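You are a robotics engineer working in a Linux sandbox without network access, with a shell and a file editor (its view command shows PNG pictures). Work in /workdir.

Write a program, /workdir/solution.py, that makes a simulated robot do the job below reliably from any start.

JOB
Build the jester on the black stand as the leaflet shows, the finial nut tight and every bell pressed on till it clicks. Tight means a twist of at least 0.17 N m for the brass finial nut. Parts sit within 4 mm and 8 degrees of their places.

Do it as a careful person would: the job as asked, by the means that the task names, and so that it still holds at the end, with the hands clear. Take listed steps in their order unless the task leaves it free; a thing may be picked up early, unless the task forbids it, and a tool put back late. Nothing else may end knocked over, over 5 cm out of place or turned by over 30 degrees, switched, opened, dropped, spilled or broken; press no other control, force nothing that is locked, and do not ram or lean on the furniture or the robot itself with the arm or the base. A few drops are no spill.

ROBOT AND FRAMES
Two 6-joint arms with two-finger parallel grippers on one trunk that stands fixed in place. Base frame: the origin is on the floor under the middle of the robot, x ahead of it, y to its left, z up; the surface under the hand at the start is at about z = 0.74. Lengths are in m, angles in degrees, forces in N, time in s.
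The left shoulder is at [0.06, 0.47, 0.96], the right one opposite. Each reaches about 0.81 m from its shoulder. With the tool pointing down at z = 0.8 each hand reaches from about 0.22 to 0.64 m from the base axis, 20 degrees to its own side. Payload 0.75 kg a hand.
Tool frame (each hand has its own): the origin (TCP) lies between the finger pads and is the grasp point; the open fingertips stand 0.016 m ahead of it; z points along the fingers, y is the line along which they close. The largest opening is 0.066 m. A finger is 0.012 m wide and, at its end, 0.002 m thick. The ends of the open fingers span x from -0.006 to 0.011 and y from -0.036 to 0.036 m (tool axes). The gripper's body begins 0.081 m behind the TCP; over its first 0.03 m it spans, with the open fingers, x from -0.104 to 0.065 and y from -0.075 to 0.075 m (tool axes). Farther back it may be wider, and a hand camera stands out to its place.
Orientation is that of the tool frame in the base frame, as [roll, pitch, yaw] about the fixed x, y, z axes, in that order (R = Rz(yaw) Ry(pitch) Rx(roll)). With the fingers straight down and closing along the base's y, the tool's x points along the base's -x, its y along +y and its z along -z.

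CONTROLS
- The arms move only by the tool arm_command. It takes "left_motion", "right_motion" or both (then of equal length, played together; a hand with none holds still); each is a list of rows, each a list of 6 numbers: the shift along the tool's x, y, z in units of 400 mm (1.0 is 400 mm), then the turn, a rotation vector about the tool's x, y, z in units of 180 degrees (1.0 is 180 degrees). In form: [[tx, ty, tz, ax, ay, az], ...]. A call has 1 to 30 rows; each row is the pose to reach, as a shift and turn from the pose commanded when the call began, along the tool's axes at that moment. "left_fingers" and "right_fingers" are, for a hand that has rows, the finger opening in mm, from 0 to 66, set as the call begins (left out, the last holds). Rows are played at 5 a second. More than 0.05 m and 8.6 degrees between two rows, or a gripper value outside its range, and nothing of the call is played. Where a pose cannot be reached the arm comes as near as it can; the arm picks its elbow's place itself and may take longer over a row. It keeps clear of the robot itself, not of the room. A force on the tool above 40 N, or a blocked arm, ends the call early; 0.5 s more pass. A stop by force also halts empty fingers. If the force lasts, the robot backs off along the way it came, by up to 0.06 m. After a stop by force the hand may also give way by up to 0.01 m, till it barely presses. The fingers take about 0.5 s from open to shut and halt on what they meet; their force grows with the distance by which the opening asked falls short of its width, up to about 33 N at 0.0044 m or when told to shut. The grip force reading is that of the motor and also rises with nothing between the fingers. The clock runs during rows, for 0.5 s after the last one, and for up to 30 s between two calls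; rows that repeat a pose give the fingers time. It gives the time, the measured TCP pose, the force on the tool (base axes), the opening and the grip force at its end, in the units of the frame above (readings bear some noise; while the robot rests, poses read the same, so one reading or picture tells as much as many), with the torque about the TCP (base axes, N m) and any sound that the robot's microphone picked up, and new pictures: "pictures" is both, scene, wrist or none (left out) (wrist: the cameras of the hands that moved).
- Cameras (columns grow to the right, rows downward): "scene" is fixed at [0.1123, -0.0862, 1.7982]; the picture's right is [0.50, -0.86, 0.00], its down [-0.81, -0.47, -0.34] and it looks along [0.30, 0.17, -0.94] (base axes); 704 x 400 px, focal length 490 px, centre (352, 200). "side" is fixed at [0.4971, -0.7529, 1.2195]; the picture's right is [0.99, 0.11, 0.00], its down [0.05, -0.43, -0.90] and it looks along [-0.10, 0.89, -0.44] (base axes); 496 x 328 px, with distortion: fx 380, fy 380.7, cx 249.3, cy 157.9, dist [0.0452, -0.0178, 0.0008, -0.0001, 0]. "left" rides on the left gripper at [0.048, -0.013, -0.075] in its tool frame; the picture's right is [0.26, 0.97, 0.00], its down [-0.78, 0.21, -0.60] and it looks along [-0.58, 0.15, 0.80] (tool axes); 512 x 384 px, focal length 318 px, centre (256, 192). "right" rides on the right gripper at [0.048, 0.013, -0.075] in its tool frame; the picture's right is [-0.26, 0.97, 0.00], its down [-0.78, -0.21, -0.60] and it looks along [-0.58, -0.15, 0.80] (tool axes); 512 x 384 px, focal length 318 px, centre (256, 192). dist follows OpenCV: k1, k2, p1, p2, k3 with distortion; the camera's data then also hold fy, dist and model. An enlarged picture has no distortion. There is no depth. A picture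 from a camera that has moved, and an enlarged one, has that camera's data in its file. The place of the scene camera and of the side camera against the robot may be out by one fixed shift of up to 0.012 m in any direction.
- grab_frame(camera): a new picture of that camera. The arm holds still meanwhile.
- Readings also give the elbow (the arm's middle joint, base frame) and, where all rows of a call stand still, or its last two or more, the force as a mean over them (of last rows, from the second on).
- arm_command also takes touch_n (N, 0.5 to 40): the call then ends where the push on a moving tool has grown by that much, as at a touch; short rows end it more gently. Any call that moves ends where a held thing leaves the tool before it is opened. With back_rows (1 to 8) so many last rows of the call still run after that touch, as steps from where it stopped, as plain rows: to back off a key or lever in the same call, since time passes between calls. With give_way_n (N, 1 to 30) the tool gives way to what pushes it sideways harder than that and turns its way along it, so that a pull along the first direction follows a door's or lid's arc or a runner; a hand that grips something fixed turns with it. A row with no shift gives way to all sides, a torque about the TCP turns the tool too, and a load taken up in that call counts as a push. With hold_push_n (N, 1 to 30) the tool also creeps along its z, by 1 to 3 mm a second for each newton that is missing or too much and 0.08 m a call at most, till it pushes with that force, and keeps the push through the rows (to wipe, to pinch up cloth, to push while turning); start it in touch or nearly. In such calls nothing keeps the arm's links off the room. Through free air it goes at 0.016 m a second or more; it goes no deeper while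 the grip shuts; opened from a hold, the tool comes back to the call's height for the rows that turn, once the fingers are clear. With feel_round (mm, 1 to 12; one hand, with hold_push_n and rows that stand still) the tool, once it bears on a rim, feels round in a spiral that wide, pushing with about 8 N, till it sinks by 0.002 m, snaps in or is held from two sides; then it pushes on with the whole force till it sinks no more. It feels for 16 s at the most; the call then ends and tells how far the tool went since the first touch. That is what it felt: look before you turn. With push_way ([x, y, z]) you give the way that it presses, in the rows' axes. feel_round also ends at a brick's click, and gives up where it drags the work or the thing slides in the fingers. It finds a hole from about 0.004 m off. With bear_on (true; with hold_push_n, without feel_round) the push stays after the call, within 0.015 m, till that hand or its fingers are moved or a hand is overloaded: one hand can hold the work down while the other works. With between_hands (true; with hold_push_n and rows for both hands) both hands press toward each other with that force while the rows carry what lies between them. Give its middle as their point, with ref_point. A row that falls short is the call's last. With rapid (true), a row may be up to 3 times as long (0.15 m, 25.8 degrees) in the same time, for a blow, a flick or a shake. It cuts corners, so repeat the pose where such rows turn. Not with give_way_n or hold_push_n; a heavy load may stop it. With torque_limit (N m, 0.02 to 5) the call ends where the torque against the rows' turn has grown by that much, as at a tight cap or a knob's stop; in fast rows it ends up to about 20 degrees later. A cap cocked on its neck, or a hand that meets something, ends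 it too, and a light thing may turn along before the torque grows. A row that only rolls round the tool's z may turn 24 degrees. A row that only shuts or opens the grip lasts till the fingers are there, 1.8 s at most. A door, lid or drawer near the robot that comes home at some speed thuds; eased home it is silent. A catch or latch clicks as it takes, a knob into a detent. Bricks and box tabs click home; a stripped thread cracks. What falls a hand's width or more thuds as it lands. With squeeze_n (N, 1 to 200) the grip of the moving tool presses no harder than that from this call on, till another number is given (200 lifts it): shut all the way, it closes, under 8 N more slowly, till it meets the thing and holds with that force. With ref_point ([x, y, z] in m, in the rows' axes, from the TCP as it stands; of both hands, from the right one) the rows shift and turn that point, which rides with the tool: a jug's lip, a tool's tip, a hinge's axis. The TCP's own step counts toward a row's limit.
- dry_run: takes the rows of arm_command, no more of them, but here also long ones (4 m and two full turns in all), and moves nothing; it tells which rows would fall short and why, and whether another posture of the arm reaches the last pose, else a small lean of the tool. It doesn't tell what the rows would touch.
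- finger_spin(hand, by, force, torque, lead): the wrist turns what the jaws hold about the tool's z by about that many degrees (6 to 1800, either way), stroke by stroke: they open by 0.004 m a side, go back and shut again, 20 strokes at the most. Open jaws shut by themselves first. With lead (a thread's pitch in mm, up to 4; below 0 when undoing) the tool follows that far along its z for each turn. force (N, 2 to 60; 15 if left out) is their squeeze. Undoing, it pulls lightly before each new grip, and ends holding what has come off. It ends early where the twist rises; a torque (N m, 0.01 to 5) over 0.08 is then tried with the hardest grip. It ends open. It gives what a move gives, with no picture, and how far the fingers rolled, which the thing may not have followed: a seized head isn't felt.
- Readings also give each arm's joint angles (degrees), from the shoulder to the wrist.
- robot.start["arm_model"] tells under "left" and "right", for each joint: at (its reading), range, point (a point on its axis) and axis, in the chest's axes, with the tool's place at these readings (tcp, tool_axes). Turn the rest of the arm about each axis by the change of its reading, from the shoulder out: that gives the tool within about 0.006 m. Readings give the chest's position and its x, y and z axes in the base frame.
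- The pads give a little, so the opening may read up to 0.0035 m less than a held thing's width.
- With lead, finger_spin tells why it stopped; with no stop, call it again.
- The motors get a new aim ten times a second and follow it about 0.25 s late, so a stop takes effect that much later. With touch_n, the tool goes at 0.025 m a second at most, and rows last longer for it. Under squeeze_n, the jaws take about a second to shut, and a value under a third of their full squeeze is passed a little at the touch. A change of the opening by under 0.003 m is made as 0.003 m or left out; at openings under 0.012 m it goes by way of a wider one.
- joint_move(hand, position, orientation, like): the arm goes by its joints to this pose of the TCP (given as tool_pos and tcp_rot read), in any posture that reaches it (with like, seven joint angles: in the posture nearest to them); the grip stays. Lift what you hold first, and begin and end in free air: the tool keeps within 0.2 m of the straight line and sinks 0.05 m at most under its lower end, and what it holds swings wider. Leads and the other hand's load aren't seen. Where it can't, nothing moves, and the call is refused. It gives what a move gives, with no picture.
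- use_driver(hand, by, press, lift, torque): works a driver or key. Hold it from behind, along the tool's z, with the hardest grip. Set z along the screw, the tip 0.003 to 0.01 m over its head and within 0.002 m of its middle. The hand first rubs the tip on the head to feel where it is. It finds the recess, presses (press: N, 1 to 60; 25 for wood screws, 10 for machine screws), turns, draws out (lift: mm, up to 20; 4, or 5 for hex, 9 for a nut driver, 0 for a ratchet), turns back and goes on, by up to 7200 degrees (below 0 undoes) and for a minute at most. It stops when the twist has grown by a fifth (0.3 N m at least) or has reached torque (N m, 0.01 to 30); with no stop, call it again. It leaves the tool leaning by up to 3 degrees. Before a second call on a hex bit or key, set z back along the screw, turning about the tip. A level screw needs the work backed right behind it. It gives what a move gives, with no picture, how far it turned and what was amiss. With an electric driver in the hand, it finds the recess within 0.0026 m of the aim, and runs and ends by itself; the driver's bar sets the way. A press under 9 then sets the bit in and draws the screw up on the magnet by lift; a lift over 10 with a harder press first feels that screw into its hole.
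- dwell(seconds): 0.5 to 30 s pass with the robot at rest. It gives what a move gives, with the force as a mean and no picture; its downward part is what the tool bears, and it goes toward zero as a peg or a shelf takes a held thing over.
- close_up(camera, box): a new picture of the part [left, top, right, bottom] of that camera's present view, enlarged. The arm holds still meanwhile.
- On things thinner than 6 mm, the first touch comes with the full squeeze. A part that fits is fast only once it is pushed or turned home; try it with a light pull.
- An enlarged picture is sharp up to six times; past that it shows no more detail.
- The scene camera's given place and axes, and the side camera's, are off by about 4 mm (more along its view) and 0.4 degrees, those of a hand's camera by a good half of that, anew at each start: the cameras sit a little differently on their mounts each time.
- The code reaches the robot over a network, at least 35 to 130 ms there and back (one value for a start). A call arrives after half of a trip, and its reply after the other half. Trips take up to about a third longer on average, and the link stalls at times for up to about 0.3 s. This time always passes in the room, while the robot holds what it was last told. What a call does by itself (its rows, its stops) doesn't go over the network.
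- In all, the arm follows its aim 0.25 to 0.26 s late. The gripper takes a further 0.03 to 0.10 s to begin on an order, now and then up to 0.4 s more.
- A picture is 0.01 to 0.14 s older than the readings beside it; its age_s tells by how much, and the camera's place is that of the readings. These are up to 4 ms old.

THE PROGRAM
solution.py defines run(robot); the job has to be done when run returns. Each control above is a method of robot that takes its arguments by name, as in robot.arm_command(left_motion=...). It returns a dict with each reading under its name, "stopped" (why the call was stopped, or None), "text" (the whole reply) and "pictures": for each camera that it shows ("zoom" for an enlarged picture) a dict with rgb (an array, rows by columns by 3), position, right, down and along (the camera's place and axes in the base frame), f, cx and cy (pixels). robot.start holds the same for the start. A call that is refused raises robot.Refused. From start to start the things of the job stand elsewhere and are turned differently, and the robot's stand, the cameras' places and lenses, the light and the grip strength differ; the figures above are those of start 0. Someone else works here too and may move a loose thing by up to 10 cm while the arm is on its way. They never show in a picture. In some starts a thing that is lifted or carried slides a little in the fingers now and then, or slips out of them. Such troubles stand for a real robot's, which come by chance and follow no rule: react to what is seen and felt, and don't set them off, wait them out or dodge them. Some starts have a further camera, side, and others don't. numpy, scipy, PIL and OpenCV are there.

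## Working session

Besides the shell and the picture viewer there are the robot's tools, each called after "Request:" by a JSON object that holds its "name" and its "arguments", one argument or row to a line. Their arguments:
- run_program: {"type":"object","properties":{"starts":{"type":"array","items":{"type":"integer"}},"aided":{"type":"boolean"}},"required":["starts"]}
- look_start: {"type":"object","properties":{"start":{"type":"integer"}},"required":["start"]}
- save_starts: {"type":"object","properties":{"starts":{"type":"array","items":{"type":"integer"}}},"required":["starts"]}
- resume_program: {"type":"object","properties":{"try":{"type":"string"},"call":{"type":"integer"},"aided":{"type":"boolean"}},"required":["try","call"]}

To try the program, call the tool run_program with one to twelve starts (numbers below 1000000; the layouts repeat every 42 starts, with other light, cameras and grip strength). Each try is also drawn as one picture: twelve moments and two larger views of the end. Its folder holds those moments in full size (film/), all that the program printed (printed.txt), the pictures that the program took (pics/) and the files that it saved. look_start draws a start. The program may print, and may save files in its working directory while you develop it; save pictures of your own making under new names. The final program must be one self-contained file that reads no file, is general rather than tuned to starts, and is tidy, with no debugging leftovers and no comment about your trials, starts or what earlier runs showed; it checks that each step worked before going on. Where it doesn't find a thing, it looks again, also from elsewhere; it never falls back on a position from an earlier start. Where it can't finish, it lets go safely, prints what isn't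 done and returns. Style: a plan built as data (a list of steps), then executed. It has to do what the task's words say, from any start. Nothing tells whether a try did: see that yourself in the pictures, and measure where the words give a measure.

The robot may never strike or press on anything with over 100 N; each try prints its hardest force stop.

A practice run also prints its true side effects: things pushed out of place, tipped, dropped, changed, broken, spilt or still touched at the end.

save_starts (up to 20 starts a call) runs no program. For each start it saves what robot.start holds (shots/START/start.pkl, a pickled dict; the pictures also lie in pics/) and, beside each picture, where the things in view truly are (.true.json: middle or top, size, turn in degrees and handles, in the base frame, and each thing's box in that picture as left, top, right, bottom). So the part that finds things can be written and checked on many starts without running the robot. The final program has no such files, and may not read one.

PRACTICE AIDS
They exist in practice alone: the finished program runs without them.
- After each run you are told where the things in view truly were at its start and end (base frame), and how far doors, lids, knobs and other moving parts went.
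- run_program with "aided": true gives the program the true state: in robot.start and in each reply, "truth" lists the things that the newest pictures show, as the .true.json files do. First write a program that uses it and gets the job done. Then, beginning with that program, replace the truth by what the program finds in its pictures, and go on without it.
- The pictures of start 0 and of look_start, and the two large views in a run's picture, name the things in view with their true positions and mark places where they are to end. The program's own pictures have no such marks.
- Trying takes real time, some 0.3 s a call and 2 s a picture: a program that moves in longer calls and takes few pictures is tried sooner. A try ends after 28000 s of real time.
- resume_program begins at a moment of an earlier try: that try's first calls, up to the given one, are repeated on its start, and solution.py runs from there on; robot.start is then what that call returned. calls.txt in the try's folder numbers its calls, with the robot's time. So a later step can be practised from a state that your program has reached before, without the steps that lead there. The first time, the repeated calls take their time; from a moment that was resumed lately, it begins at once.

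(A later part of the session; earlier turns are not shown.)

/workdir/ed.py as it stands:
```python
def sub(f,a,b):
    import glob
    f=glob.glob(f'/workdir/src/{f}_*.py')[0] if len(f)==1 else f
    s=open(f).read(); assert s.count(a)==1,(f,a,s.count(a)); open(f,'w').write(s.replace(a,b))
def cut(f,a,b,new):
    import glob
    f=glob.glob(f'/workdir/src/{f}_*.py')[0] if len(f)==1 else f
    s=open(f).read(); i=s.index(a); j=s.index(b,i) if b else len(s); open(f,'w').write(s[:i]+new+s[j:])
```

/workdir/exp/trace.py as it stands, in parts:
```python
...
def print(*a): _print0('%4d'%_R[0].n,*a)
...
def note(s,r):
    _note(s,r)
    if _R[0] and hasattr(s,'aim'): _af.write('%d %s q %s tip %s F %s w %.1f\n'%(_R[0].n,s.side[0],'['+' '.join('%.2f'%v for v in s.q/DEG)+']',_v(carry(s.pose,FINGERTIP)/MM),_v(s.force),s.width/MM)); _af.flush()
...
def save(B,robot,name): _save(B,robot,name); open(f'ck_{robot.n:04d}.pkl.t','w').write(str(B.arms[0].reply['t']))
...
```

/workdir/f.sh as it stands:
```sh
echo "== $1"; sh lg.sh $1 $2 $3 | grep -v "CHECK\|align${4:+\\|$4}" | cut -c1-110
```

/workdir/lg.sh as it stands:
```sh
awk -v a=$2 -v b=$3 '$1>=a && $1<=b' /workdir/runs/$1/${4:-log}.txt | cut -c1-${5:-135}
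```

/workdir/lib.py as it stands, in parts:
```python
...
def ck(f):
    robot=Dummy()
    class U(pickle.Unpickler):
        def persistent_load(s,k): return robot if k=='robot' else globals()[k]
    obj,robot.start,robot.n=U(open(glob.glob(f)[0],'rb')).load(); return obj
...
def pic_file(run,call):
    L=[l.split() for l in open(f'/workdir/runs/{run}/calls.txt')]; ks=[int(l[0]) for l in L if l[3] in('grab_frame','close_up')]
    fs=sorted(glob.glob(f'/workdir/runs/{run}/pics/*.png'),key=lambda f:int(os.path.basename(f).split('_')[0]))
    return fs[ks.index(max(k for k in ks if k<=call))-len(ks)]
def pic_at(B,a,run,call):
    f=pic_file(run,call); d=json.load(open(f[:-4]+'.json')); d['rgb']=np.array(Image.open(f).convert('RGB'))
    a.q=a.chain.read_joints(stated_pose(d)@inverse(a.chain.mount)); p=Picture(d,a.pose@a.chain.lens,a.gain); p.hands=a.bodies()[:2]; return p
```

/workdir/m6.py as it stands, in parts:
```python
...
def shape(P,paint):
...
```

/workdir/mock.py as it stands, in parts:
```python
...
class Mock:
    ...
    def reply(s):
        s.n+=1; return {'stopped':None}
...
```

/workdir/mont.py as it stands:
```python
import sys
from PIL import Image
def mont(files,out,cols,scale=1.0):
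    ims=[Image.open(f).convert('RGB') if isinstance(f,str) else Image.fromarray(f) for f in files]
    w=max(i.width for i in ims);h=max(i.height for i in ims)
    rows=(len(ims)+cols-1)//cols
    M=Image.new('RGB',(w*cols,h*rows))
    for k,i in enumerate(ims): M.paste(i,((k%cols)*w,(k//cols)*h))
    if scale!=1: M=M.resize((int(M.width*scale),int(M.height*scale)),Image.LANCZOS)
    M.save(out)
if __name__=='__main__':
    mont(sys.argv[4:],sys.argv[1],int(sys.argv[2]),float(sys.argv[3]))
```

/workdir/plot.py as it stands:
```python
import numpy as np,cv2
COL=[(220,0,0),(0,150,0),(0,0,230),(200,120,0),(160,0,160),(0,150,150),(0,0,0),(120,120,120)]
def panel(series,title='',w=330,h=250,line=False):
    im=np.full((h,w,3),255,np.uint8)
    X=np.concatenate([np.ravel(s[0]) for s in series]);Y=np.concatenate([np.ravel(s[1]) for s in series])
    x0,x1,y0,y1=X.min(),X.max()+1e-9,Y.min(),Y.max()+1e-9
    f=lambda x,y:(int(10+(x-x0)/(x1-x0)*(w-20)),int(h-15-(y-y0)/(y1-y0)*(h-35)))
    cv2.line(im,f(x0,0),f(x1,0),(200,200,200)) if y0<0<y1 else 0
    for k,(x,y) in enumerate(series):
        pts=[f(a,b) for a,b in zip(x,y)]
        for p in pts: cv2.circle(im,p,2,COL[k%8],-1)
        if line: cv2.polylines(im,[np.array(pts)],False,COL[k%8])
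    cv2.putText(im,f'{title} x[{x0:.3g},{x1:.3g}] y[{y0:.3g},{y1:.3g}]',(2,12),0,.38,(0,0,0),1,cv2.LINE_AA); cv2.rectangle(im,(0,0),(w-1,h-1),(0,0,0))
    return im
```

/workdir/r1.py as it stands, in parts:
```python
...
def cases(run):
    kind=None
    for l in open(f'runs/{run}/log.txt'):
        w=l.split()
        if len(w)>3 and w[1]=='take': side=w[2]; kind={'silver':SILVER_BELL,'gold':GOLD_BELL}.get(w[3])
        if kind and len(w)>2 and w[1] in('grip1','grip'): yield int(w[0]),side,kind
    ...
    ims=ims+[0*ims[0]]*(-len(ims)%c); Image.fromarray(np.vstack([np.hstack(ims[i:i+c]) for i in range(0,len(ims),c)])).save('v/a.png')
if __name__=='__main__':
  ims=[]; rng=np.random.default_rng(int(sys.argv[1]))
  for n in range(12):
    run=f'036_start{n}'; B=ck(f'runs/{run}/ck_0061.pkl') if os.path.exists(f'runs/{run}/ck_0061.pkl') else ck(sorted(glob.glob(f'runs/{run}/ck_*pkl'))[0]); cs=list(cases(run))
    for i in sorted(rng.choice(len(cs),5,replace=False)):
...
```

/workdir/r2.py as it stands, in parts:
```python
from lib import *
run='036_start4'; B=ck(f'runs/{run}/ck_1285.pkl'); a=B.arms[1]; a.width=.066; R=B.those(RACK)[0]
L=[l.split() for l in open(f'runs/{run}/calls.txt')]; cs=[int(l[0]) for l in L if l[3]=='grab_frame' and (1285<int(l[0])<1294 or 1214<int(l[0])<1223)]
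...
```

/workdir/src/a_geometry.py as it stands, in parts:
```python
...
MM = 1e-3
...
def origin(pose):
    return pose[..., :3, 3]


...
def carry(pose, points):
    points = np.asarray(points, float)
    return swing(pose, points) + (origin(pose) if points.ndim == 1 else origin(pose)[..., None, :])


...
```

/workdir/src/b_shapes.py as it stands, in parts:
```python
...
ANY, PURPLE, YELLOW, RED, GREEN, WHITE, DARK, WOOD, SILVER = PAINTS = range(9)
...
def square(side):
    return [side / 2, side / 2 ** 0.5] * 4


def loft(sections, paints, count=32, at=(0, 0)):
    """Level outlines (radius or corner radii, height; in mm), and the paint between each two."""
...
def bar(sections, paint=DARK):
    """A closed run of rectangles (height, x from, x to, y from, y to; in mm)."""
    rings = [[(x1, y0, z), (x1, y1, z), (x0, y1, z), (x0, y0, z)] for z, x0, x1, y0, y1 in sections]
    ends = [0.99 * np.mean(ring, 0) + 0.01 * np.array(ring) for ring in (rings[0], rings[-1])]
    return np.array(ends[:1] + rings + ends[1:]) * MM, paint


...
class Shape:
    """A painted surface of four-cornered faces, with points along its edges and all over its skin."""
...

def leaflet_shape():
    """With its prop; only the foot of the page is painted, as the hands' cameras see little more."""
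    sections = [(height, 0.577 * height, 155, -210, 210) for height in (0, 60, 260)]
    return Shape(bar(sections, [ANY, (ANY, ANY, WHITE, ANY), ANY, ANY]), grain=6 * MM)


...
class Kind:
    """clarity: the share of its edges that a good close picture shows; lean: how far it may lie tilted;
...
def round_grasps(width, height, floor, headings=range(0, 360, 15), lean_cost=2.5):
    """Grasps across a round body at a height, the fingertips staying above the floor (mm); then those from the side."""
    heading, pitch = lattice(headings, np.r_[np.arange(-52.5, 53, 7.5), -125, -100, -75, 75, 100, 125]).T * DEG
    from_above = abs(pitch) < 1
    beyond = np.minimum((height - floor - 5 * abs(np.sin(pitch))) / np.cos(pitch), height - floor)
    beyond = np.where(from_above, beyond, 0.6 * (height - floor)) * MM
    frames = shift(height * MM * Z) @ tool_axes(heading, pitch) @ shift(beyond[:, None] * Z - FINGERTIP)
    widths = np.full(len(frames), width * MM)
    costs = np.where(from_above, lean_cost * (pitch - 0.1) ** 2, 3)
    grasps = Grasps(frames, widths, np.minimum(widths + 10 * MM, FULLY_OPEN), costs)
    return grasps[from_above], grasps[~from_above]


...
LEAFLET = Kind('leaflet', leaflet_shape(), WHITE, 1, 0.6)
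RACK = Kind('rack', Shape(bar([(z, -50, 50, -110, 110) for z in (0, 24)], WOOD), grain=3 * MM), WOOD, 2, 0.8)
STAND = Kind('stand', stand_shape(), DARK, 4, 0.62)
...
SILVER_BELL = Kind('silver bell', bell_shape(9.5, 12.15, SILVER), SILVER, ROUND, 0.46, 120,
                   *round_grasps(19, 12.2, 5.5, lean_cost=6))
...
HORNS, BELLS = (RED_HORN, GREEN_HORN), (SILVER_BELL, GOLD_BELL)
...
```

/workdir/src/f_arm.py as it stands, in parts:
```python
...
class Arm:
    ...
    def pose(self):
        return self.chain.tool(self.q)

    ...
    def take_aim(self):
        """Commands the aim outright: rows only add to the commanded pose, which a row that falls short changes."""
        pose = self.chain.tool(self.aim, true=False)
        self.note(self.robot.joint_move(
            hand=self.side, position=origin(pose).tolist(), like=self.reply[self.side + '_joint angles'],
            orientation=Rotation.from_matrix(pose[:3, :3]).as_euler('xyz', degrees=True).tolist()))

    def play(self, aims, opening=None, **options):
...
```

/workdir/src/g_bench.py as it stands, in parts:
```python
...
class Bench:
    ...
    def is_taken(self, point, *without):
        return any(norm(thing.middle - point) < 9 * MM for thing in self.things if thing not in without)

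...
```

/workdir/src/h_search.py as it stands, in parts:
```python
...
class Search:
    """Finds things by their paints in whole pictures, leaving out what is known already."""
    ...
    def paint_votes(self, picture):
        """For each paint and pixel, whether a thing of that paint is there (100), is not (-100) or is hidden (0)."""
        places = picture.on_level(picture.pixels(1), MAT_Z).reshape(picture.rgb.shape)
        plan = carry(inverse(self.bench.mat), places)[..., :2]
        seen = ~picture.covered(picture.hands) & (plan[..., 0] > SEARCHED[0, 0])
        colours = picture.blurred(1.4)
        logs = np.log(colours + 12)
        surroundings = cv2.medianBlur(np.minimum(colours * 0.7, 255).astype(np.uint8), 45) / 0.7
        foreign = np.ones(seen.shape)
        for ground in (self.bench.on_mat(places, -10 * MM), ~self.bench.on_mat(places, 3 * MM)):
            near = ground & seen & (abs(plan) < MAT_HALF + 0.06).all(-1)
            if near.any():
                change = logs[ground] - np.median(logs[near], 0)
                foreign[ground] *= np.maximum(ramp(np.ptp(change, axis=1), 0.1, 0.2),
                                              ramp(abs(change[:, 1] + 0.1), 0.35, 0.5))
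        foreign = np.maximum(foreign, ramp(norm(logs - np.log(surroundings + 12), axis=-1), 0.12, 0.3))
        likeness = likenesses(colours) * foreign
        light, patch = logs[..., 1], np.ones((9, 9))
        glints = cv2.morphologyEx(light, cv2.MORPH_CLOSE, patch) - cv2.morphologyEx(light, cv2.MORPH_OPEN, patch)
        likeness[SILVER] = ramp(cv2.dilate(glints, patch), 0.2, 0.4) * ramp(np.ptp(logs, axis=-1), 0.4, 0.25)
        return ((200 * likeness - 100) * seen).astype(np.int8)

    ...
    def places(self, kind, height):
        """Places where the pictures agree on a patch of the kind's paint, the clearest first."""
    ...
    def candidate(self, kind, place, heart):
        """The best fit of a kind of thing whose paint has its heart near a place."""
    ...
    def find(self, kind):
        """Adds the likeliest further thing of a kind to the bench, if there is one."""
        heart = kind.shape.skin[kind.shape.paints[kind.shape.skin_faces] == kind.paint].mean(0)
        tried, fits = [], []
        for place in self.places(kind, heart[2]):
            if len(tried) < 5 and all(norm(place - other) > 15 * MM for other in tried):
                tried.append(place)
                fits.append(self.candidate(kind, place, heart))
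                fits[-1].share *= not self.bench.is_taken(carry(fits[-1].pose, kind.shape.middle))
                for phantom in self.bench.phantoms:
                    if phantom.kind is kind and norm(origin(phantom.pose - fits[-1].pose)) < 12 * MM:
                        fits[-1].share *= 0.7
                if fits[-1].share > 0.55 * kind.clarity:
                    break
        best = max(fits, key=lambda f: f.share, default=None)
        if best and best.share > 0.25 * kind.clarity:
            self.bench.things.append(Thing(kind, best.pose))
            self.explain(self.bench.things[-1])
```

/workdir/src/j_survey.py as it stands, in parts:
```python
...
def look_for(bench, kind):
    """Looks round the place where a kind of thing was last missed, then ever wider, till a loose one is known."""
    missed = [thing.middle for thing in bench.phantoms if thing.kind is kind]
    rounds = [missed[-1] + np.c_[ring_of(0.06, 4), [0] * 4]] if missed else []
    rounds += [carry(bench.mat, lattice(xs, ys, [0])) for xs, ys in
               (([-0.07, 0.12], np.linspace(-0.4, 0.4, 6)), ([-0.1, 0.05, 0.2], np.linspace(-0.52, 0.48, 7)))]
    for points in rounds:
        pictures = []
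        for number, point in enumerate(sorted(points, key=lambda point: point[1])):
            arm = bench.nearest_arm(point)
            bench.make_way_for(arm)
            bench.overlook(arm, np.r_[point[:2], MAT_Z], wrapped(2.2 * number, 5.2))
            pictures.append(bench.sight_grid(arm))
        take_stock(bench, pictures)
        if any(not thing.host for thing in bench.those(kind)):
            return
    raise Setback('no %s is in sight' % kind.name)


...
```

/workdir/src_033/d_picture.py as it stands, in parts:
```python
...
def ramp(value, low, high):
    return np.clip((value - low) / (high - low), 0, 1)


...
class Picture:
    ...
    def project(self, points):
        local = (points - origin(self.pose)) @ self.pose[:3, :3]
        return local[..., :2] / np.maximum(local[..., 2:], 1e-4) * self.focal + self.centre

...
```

View /workdir/v/a.png

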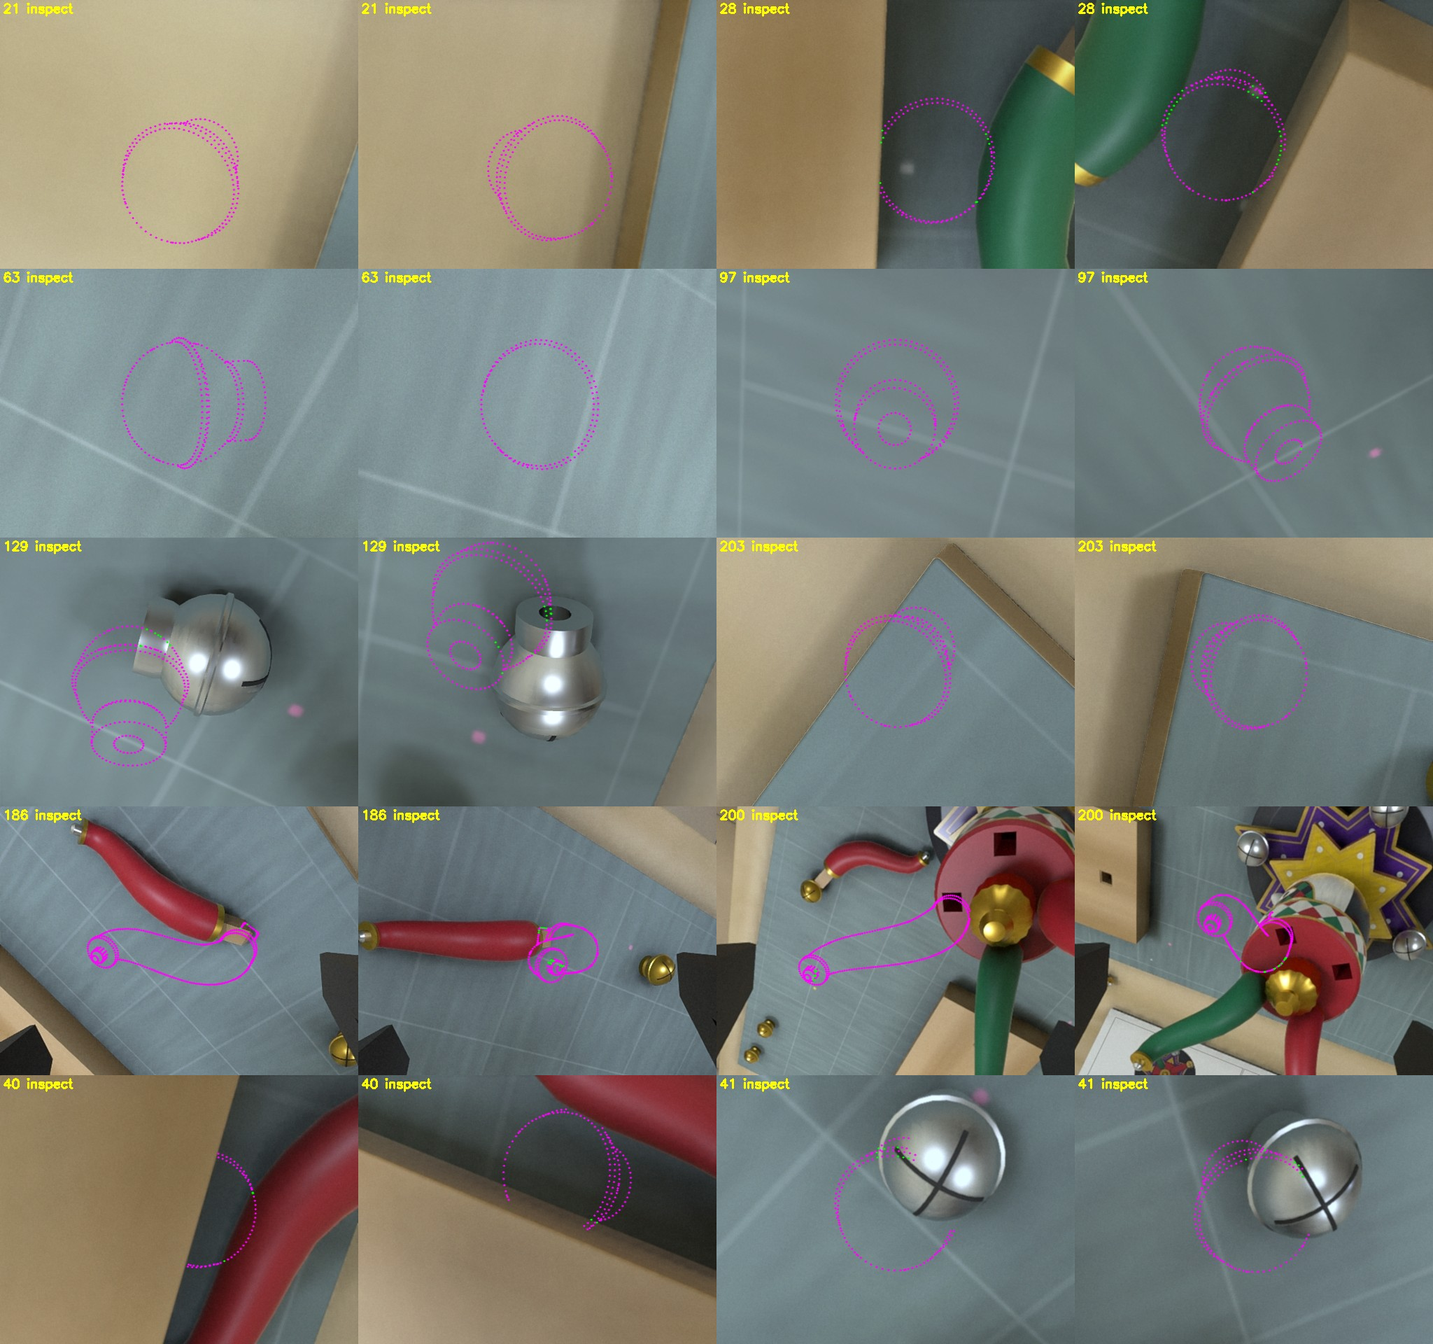

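```bash
cd /workdir && cat p7.py; cat > r3.py <<'E'
from lib import *
import lib
def test(run):
    B=ck(sorted(glob.glob(f'runs/{run}/ck_*pkl'))[0])
    L=[l.split() for l in open(f'runs/{run}/calls.txt')]; cs=[int(l[0]) for l in L if l[3]=='grab_frame'][1:15]; ps=[]
    for k,c in enumerate(cs):
        if k%7==0: continue
        a=B.arms[k>=7]; a.width=.066; ps.append(pic_at(B,a,run,c))
    real=[np.array(l.split('[')[1].split(']')[0].split(),float)*MM for l in open(f'runs/{run}/log.txt') if 'inspect' in l and 'bell' in l and float(l.split()[4])>.3]
    B.things=[t for t in B.things if t.kind not in BELLS]; S=Search(B,ps)
    for kind in BELLS[::-1]:
        heart=kind.shape.skin.mean(0); out=[]
        for p in S.places(kind,heart[2])[:12]:
            f=S.candidate(kind,p,heart); out.append('%.2f%s'%(f.share,'*'*any(norm((p-r)[:2])<.012 for r in real)))
        print(run,kind.name[:4],' '.join(out))
        for _ in range(4): S.find(kind)
    return B,ps,S
if __name__=='__main__':
    for n in sys.argv[1:]: test('036_start'+n)
E
(python3 r3.py 0 1 2 3 4 5 > o1.txt & python3 r3.py 6 7 8 9 10 11 > o2.txt; wait); cat o1.txt o2.txt
```

```text
from lib import *
for r in sys.argv[1:]:
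    n=r.split('start')[1]; B=ck(sorted(glob.glob(f'runs/{r}/ck_*.pkl'))[0]); T={}
    for f in glob.glob(f'shots/{n}/pics/*.true.json'):
        d=json.load(open(f))
        for t in (d['things'] if isinstance(d,dict) else d):
            if 'centre' in t: T[(t['name'],tuple(np.round(t['centre'],3)))]=np.array(t['centre'])
    off=B.those(STAND)[0].middle-[v for k,v in T.items() if 'stand' in k[0]][0]
    for k,v in T.items():
        if re.search('bell|horn',k[0]) and not any(t.kind.name==k[0] and norm(t.middle-off-v)<.025 for t in B.things): print(r,'missed',k[0],v*1000)
    for t in B.things:
        if t.kind in HORNS+BELLS and not any(t.kind.name==k[0] and norm(t.middle-off-v)<.025 for k,v in T.items()): print(r,'false',t.kind.name,(t.middle-off)*1000)
036_start0 gold 0.55 0.51 0.53 0.50
036_start0 silv 0.29* 0.29* 0.39* 0.41* 0.22 0.09 0.15 0.00 0.08 0.12 0.00 0.00
036_start1 gold 0.44 0.45 0.43 0.40 0.06
036_start1 silv 0.29* 0.28* 0.24* 0.28* 0.16 0.20 0.11 0.13 0.10 0.08 0.22 0.15
036_start2 gold 0.43 0.49 0.45 0.45
036_start2 silv 0.29* 0.28* 0.26* 0.22* 0.09 0.03 0.11 0.00 0.09 0.10 0.00 0.00
036_start3 gold 0.53* 0.44* 0.46* 0.63* 0.05
036_start3 silv 0.31* 0.28* 0.32* 0.28* 0.19* 0.00 0.10 0.19 0.10 0.17 0.09 0.00
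036_start4 gold 0.51 0.50 0.51 0.48
036_start4 silv 0.34* 0.35* 0.34* 0.33* 0.00 0.22 0.00 0.12 0.11 0.13 0.14 0.00
036_start5 gold 0.45 0.46 0.55 0.50
036_start5 silv 0.27* 0.29* 0.28* 0.31* 0.00 0.11 0.12 0.00 0.11 0.11 0.00 0.14
036_start6 gold 0.41 0.45 0.42 0.50
036_start6 silv 0.25* 0.24* 0.27* 0.15 0.12 0.04 0.00 0.12 0.10 0.07 0.06 0.08
036_start7 gold 0.47 0.42 0.44 0.42
036_start7 silv 0.28* 0.28* 0.22* 0.30* 0.00 0.07 0.10 0.07 0.13 0.00 0.15 0.11
036_start8 gold 0.49 0.51 0.49 0.48
036_start8 silv 0.28* 0.29* 0.30* 0.23* 0.15 0.22 0.09 0.10 0.14 0.00 0.14 0.16
036_start9 gold 0.52* 0.50* 0.54* 0.52*
036_start9 silv 0.30* 0.31* 0.34* 0.34* 0.28 0.10 0.00 0.00 0.15 0.09 0.00 0.09
036_start10 gold 0.51* 0.54 0.42* 0.56*
036_start10 silv 0.30* 0.30* 0.34* 0.11 0.34* 0.38 0.02 0.06 0.14 0.10 0.00 0.00
036_start11 gold 0.49* 0.49* 0.48* 0.57*
036_start11 silv 0.34* 0.35* 0.28* 0.31* 0.16 0.04 0.06 0.00 0.00 0.00 0.09 0.10
```

```bash
cd /workdir && cat > r4.py <<'E'
from r3 import *
rows=[]
for n,pt in ((6,[404.3,-341.4,752]),(5,[354,-327,749])):
    B,ps,S=test('036_start%d'%n); pt=np.array(pt)*MM; a=[];b=[]
    for p,v in list(zip(ps,S.votes))[6:]:
        u=tuple(map(float,p.project(pt)))
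        a.append(cv2.resize(cv2.getRectSubPix(np.clip(p.rgb,0,255).astype(np.uint8),(80,80),u),(240,240))); b.append(cv2.resize(cv2.getRectSubPix(np.dstack([(v[SILVER].astype(int)+120).astype(np.uint8)]*3),(80,80),u),(240,240)))
    rows+=[np.hstack(a),np.hstack(b)]
    print([i for i,p in enumerate(Search(type('b',(),dict(things=[t for t in B.things if t.kind is not SILVER_BELL],mat=B.mat,on_mat=B.on_mat))(),ps).places(SILVER_BELL,.011)) if norm((p-pt)[:2])<.012])
Image.fromarray(np.vstack(rows)).save('v/a.png')
E
python3 r4.py
```

```text
036_start6 gold 0.41 0.45 0.42 0.50
036_start6 silv 0.25* 0.24* 0.27* 0.15 0.12 0.04 0.00 0.12 0.10 0.07 0.06 0.08
[]
036_start5 gold 0.45 0.46 0.55 0.50
036_start5 silv 0.27* 0.29* 0.28* 0.31* 0.00 0.11 0.12 0.00 0.11 0.11 0.00 0.14
[3]
```

View /workdir/v/a.png

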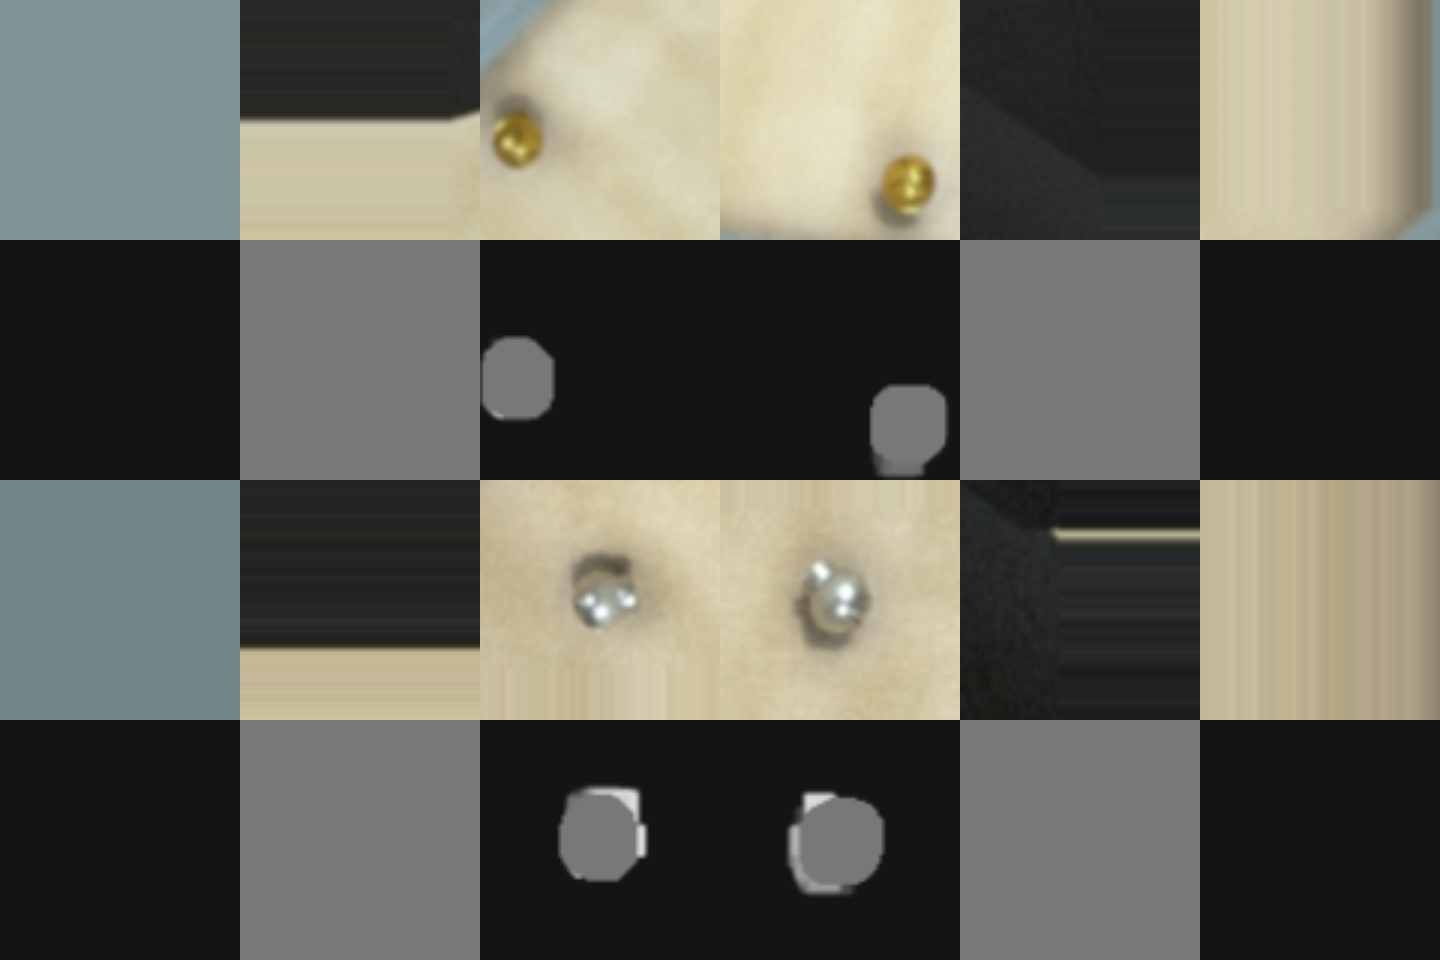

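```bash
cd /workdir && cat > r4.py <<'E'
from lib import *
run='036_start6'; rows=[]
L=[l.split() for l in open(f'runs/{run}/calls.txt')]
for f,lo,hi,pt in (('0061',28,52,[490,-325,752]),('0231s',233,247,[404.3,-341.4,752]),('0317s',319,334,[404.3,-341.4,752])):
    B=ck(f'runs/{run}/ck_{f}.pkl'); B.things=[t for t in B.things if norm(t.middle-np.array(pt)*MM)>.02]; A=B.arms[1]; A.width=.066; pt=np.array(pt)*MM; a=[];b=[]
    ps=[pic_at(B,A,run,int(l[0])) for l in L if l[3]=='grab_frame' and lo<int(l[0])<hi]; S=Search(B,ps)
    for p,v in list(zip(ps,S.votes))[-6:]:
        u=tuple(map(float,p.project(pt)))
        a.append(cv2.resize(cv2.getRectSubPix(np.clip(p.rgb,0,255).astype(np.uint8),(80,80),u),(160,160))); b.append(cv2.resize(cv2.getRectSubPix(np.dstack([(v[SILVER].astype(int)+120).astype(np.uint8)]*3),(80,80),u),(160,160)))
    rows+=[np.hstack(x+[0*a[0]]*(6-len(a))) for x in (a,b)]
    h=SILVER_BELL.shape.skin.mean(0); print([(tuple((p[:2]/MM).astype(int).tolist()),'%.2f'%S.candidate(SILVER_BELL,p,h).share) for p in S.places(SILVER_BELL,h[2])[:7]])
Image.fromarray(np.vstack(rows)).save('v/a.png')
E
python3 r4.py
```

```text
[((481, -323), '0.15'), ((579, -68), '0.10'), ((599, 71), '0.00'), ((306, -220), '0.15')]
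[((402, -341), '0.15'), ((582, -184), '0.07'), ((583, -224), '0.17'), ((583, -240), '0.19')]
[((581, -164), '0.13'), ((579, -92), '0.13'), ((580, -120), '0.15'), ((575, -72), '0.00'), ((574, -56), '0.00'), ((578, -192), '0.00'), ((614, -43), '0.09')]
```

View /workdir/v/a.png

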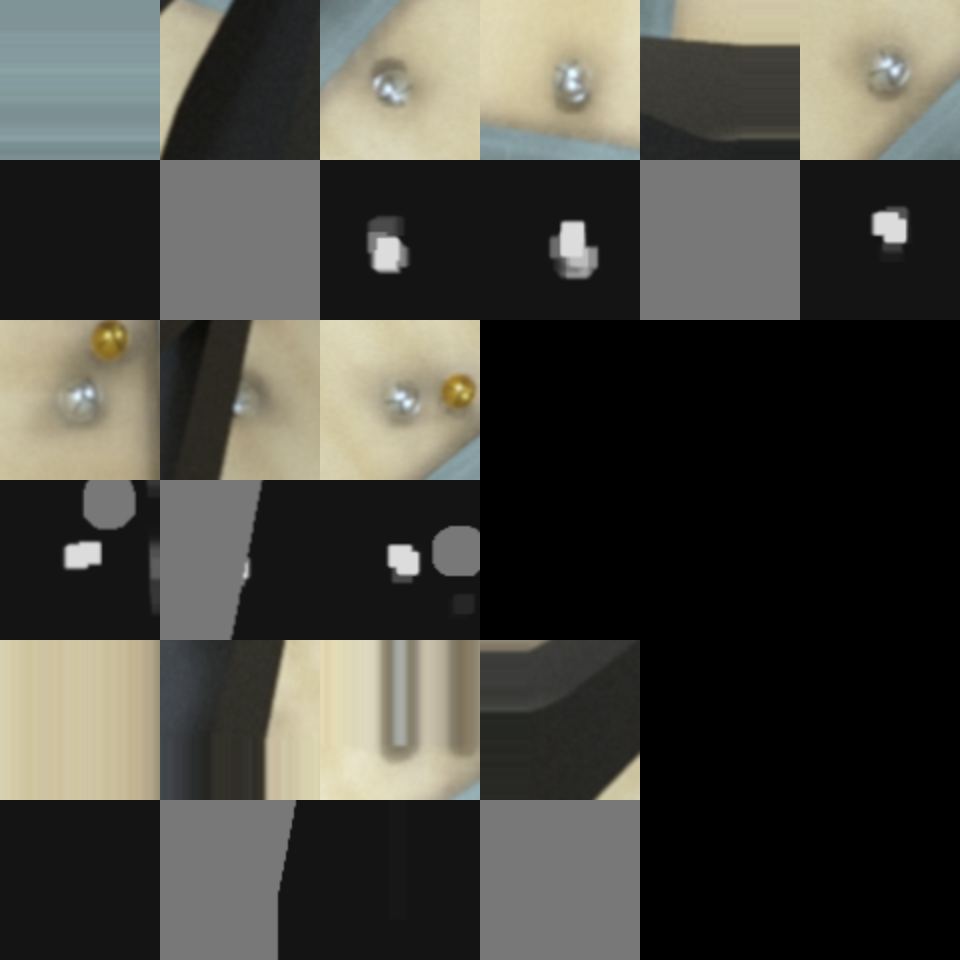

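```bash
cd /workdir && python3 - <<'E'
from ed import *
sub('h',"""        likeness[SILVER] = ramp(cv2.dilate(glints, patch), 0.2, 0.4) * ramp(np.ptp(logs, axis=-1), 0.4, 0.25)
""","""        likeness[SILVER] = (ramp(cv2.dilate(glints, patch), 0.2, 0.4) * ramp(np.ptp(logs, axis=-1), 0.4, 0.25)
                            * ramp(cv2.dilate(colours[..., 1], patch), 110, 150))
""")
sub('h',"fits[-1].share *= not self.bench.is_taken(carry(fits[-1].pose, kind.shape.middle))\n","""fits[-1].share *= not self.bench.is_taken(carry(fits[-1].pose, kind.shape.middle))
                fits[-1].share *= 0.85 ** (len(fits) - 1)
""")
sub('j',"[0] * 4]] if missed else []","[0] * 4]] if missed and bench.setbacks < 2 else []")
sub('n',"tries=7","tries=9")
sub('b',"costs = np.where(from_above, lean_cost * (pitch - 0.1) ** 2, 3)","costs = np.where(from_above, lean_cost * (pitch - 0.1) ** 2, 14)")
sub('b',"RACK = Kind('rack', Shape(bar([(z, -50, 50, -110, 110) for z in (0, 24)], WOOD), grain=3 * MM), WOOD, 2, 0.8)","RACK = Kind('rack', rack_shape(), WOOD, 2, 0.7)")
sub('b',"def leaflet_shape():","""def rack_shape():
    socket = [(square(11), 24), (square(10.6), 24.02), (square(8.6), 23.6), (0.01, 23.6)]
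    return Shape(bar([(z, -50, 50, -110, 110) for z in (0, 24)], WOOD),
                 *[loft(socket, [WOOD, ANY, DARK], 8, (0, y)) for y in (-84, -28, 28, 84)], grain=3 * MM)


def leaflet_shape():""")
sub('f',"""        self.note(self.robot.joint_move(
            hand=self.side, position=origin(pose).tolist(), like=self.reply[self.side + '_joint angles'],
            orientation=Rotation.from_matrix(pose[:3, :3]).as_euler('xyz', degrees=True).tolist()))
""","""        with contextlib.suppress(self.robot.Refused):
            self.note(self.robot.joint_move(
                hand=self.side, position=origin(pose).tolist(), like=self.reply[self.side + '_joint angles'],
                orientation=Rotation.from_matrix(pose[:3, :3]).as_euler('xyz', degrees=True).tolist()))
""")
E
(python3 r3.py 0 1 2 3 4 5 > o1.txt & python3 r3.py 6 7 8 9 10 11 > o2.txt; wait); cat o1.txt o2.txt | grep silv; sh f.sh 036_start11 1043 1550 'close_on\|shut\|follow_host\|sight'
```

```text
036_start0 silv 0.29* 0.29* 0.39* 0.41* 0.22 0.12 0.05 0.08 0.00 0.00
036_start1 silv 0.29* 0.28* 0.28* 0.24* 0.17 0.12 0.20 0.10 0.08 0.29 0.16 0.05
036_start2 silv 0.29* 0.28* 0.26* 0.15* 0.12 0.03 0.11 0.10 0.00 0.08 0.02
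036_start3 silv 0.31* 0.32* 0.30* 0.28* 0.19* 0.09 0.00* 0.15 0.09 0.00*
036_start4 silv 0.34* 0.30* 0.35* 0.35* 0.00 0.00 0.11 0.14 0.00 0.09 0.00 0.00
036_start5 silv 0.27* 0.29* 0.28* 0.31* 0.11 0.12 0.11 0.00 0.00 0.00
036_start6 silv 0.24* 0.31* 0.27* 0.15 0.12 0.04 0.00 0.12 0.07
036_start7 silv 0.28* 0.28* 0.22* 0.30* 0.00 0.07 0.00
036_start8 silv 0.28* 0.29* 0.32* 0.31* 0.09 0.08
036_start9 silv 0.31* 0.30* 0.34* 0.32* 0.10 0.00 0.00 0.09 0.08 0.00 0.00 0.10
036_start10 silv 0.30* 0.30* 0.34* 0.34* 0.38 0.02 0.14 0.03 0.09
036_start11 silv 0.35* 0.34* 0.28* 0.31* 0.06 0.09 0.07 0.08 0.00
== 036_start11
1043 Done: screw the nut tight
1043 FIT green horn t 1967 real 1901
1053    inspect green horn 0.53 [608.8 -306.0 751.2] moved 0.7 tilt 80 #143
1063   take right green horn cost 0.4 w 17/26 lean 10 tilt 7 [2.4 -0.4 16.4]
1080    grip1 0.49 [-0.5 0.1 -0.6 -1.2 0.3 -0.6] w 16.5 #147
1080   hand_over
1084    grip1 0.49 [-0.1 0.2 0.1 -2.5 -0.6 -0.4] w 16.5 #148
1084   take left green horn cost 0.4 w 13/22 lean 46 tilt 38 [22.3 0.2 37.5]
1099    grip1 0.47 [-0.4 0.0 0.6 -0.1 -1.3 0.5] w 12.9 #150
1112    grip1 0.42 [0.1 -0.1 -1.1 -1.3 5.0 -0.5] w 12.9 #151
1114    take_bearings crown 0.00 [0.0 0.0 0.0 -0.0 -0.0 -0.0] #152
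1114    bearings [-3.5 3.3 33.1] slip 5 witness True
1121     press 6 [1.2 -3.8 18.4] F [4.7 -4.8 11.7]
1122     press 11 [0.6 -5.6 17.6] F [5.4 -6.8 16.9]
1122    sink [-0.6 -0.5 22.3] -> [0.6 -5.6 17.6] False F [5.4 -6.8 16.9] lean 38
1126    grip1 0.35 [0.3 0.0 -0.1 -2.8 4.7 0.7] w 12.9 #153
1128    take_bearings crown 0.00 [0.0 0.0 0.0 -0.0 -0.0 -0.0] #154
1128    bearings [-0.0 -0.7 30.6] slip 10 witness True
1138    grip1 0.32 [0.1 0.0 -0.2 -1.1 0.2 -0.1] w 12.9 #155
1140    take_bearings crown 0.00 [0.0 0.0 0.0 -0.0 -0.0 -0.0] #156
1140    bearings [0.8 0.2 30.6] slip 1 witness True
1146     press 6 [-0.5 -3.5 18.7] F [5.1 -4.0 11.3]
1147     press 11 [-1.4 -5.2 17.8] F [7.8 -7.2 17.6]
1147    sink [-1.4 0.1 22.3] -> [-1.4 -5.2 17.8] False F [7.8 -7.2 17.6] lean 41
1151    grip1 0.32 [0.1 0.1 0.2 -2.5 3.4 1.6] w 12.7 #157
1153    take_bearings crown 0.00 [0.0 0.0 0.0 -0.0 -0.0 -0.0] #158
1153    bearings [-1.2 -0.4 30.3] slip 5 witness True
1160     press 6 [2.1 -2.6 18.9] F [2.4 -1.0 8.5]
1161     press 11 [2.3 -3.3 18.7] F [8.1 -6.0 17.5]
1161    sink [1.4 -0.8 21.9] -> [2.3 -3.3 18.7] False F [8.1 -6.0 17.5] lean 44
1165    grip1 0.32 [0.2 0.1 0.1 -1.6 2.3 0.0] w 12.7 #159
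1167    grip2 0.36 [0.8 -0.0 -0.4 -1.7 -1.8 0.1] w 12.7 #160
1167    take_bearings crown 0.68 [-0.9 0.2 0.7 -0.0 -0.0 0.1] #161
1167    bearings [4.3 -0.7 28.0] slip 7 witness True
1173    sink [-0.0 -1.2 21.2] -> [0.9 -1.2 0.3] True F [0.9 1.4 3.8] lean 44
1174    sink [0.9 -1.2 0.3] -> [0.9 -0.4 0.4] True F [5.0 -3.7 -1.8] lean 44
1175     press 6 [0.3 0.2 -0.9] F [4.2 -4.9 1.3]
1176     press 12 [0.4 0.7 -0.9] F [11.5 -10.2 6.7]
1191    is_seated green horn 0.49 [-0.3 0.3 0.9 2.3 0.0 1.0] #163
1192 FIT red horn t 2260 real 2195
1202    inspect red horn 0.59 [532.6 -152.6 796.4] moved 0.5 tilt 2 #164
1210   take right red horn cost 0.6 w 13/22 lean 59 tilt 0 [21.5 0.0 38.5]
1211 Setback: the right arm has no free way
1211   free_hands
1217 FIT red horn t 2307 real 2236
1227    inspect red horn 0.58 [635.0 -115.9 754.0] moved 0.6 tilt 103 #167
1227   take right red horn cost 4.0 w 10/15 lean 34 tilt 25 [41.8 2.4 52.7]
1243    grip1 0.58 [-1.7 0.6 1.0 12.3 7.1 -8.0] w 9.3 #169
1243   set_down
1267    inspect red horn 0.65 [345.7 -134.5 756.4] moved 6.0 tilt 90 #170
1277   take right red horn cost 0.8 w 17/27 lean 9 tilt 1 [0.3 -0.6 9.9]
1295    grip1 0.69 [1.3 0.7 0.4 -5.0 3.1 2.1] w 16.5 #174
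1295   hand_over
1298    grip1 0.65 [0.4 0.1 -0.5 -0.2 0.9 -0.2] w 16.5 #175
1298   take left red horn cost 0.6 w 13/22 lean 35 tilt 24 [21.8 -0.1 38.2]
1311    grip1 0.55 [0.2 -0.3 0.7 -0.9 0.8 0.5] w 12.9 #177
1323    grip1 0.53 [0.4 -0.0 -0.3 -0.7 -0.3 -0.2] w 12.9 #178
1325    grip2 0.55 [-0.1 0.0 0.1 -0.1 0.3 -0.1] w 12.9 #179
1325    take_bearings crown 0.53 [-0.5 0.1 0.2 -0.0 -0.0 -0.7] #180
1325    bearings [-0.5 0.8 31.0] slip 1 witness True
1334    sink [-0.4 -0.0 21.9] -> [0.5 -0.9 0.2] True F [1.8 -1.5 6.1] lean 26
1335    sink [0.5 -0.9 0.2] -> [0.5 -0.9 0.3] True F [2.5 -1.5 0.8] lean 26
1336     press 6 [1.3 -0.7 -0.2] F [7.2 -3.5 14.2]
1337     press 12 [1.6 -0.3 -0.8] F [7.1 -4.3 16.1]
1353    is_seated red horn 0.56 [0.2 0.3 0.7 -2.0 1.3 -0.3] #182
1354 FIT red horn t 2596 real 2468
1364    inspect red horn 0.58 [532.5 -152.5 796.5] moved 0.1 tilt 2 #183
1364   take right red horn cost 0.3 w 14/23 lean 26 tilt 10 [15.8 0.1 33.9]
1380    grip1 0.52 [0.2 0.5 0.7 -1.2 -1.5 1.0] w 14.1 #185
1380   set_down
1413    inspect red horn 0.03 [344.4 -135.4 790.0] moved 0.0 tilt 1 #186
1413 Setback: the red horn is not where it was
1413   free_hands
1417 FIT red horn t 2718 real 2586
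1417   look_for
1438    inspect red horn 0.61 [352.4 -159.8 757.4] moved 1.9 tilt 59 #187
1448   take right red horn cost 0.2 w 17/25 lean 15 tilt 11 [2.9 0.2 16.1]
1466    grip1 0.70 [0.8 0.4 -0.1 -0.6 0.1 0.5] w 16.5 #191
1466   hand_over
1469    grip1 0.63 [0.4 0.1 -0.5 -0.2 0.3 0.1] w 16.5 #192
1469   take left red horn cost 0.5 w 13/22 lean 16 tilt 3 [21.8 0.0 38.2]
1485    grip1 0.62 [0.1 -0.4 0.6 -0.8 -0.3 0.9] w 12.7 #194
1496    grip1 0.61 [0.2 -0.2 -0.6 -0.4 0.2 0.5] w 12.5 #195
1498    grip2 0.60 [-0.2 -0.1 -0.3 -0.2 -0.7 0.6] w 12.5 #196
1498    take_bearings crown 0.54 [-1.2 2.3 1.7 -0.0 0.0 0.1] #197
1498    bearings [1.4 -1.7 30.1] slip 1 witness True
1505     press 6 [-0.2 -2.2 15.5] F [2.0 -2.2 6.9]
1507     press 6 [-2.3 -6.0 12.8] F [-0.7 -0.7 8.0]
1508     press 11 [-5.4 -5.9 10.5] F [1.4 -3.1 12.4]
1512     wriggle True [0.0 3.0 0.0] [-10.9 -7.9 7.7]
1514     press 6 [-9.3 -12.1 7.2] F [0.2 -0.7 8.3]
1515     press 11 [-10.8 -12.4 6.0] F [3.7 -2.6 12.8]
1518     wriggle True [3.0 3.0 0.0] [-15.5 -11.9 2.8]
1519    sink [-0.4 0.4 21.7] -> [-15.1 -14.4 2.1] True F [-5.3 4.4 2.7] lean 16
1520    sink [-15.1 -14.4 2.1] -> [-14.9 -15.4 2.2] True F [0.2 -3.2 7.8] lean 17
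1521     press 6 [-15.9 -15.8 1.3] F [-0.1 -1.0 5.7]
1522     press 12 [-24.1 -17.4 -7.1] F [-2.8 -1.3 7.6]
1524    >> 1524 heard: thud
1536    is_seated red horn 0.05 [1.3 -5.2 0.6 -4.7 -0.7 -4.5] #199
1536 Setback: the red horn is not in its place
1536   free_hands
1540 FIT red horn t 2958 real 2827
1548    inspect red horn 0.02 [425.6 57.3 917.7] moved 0.0 tilt 5 #200
1548 Setback: the red horn is not where it was
1548   free_hands
```

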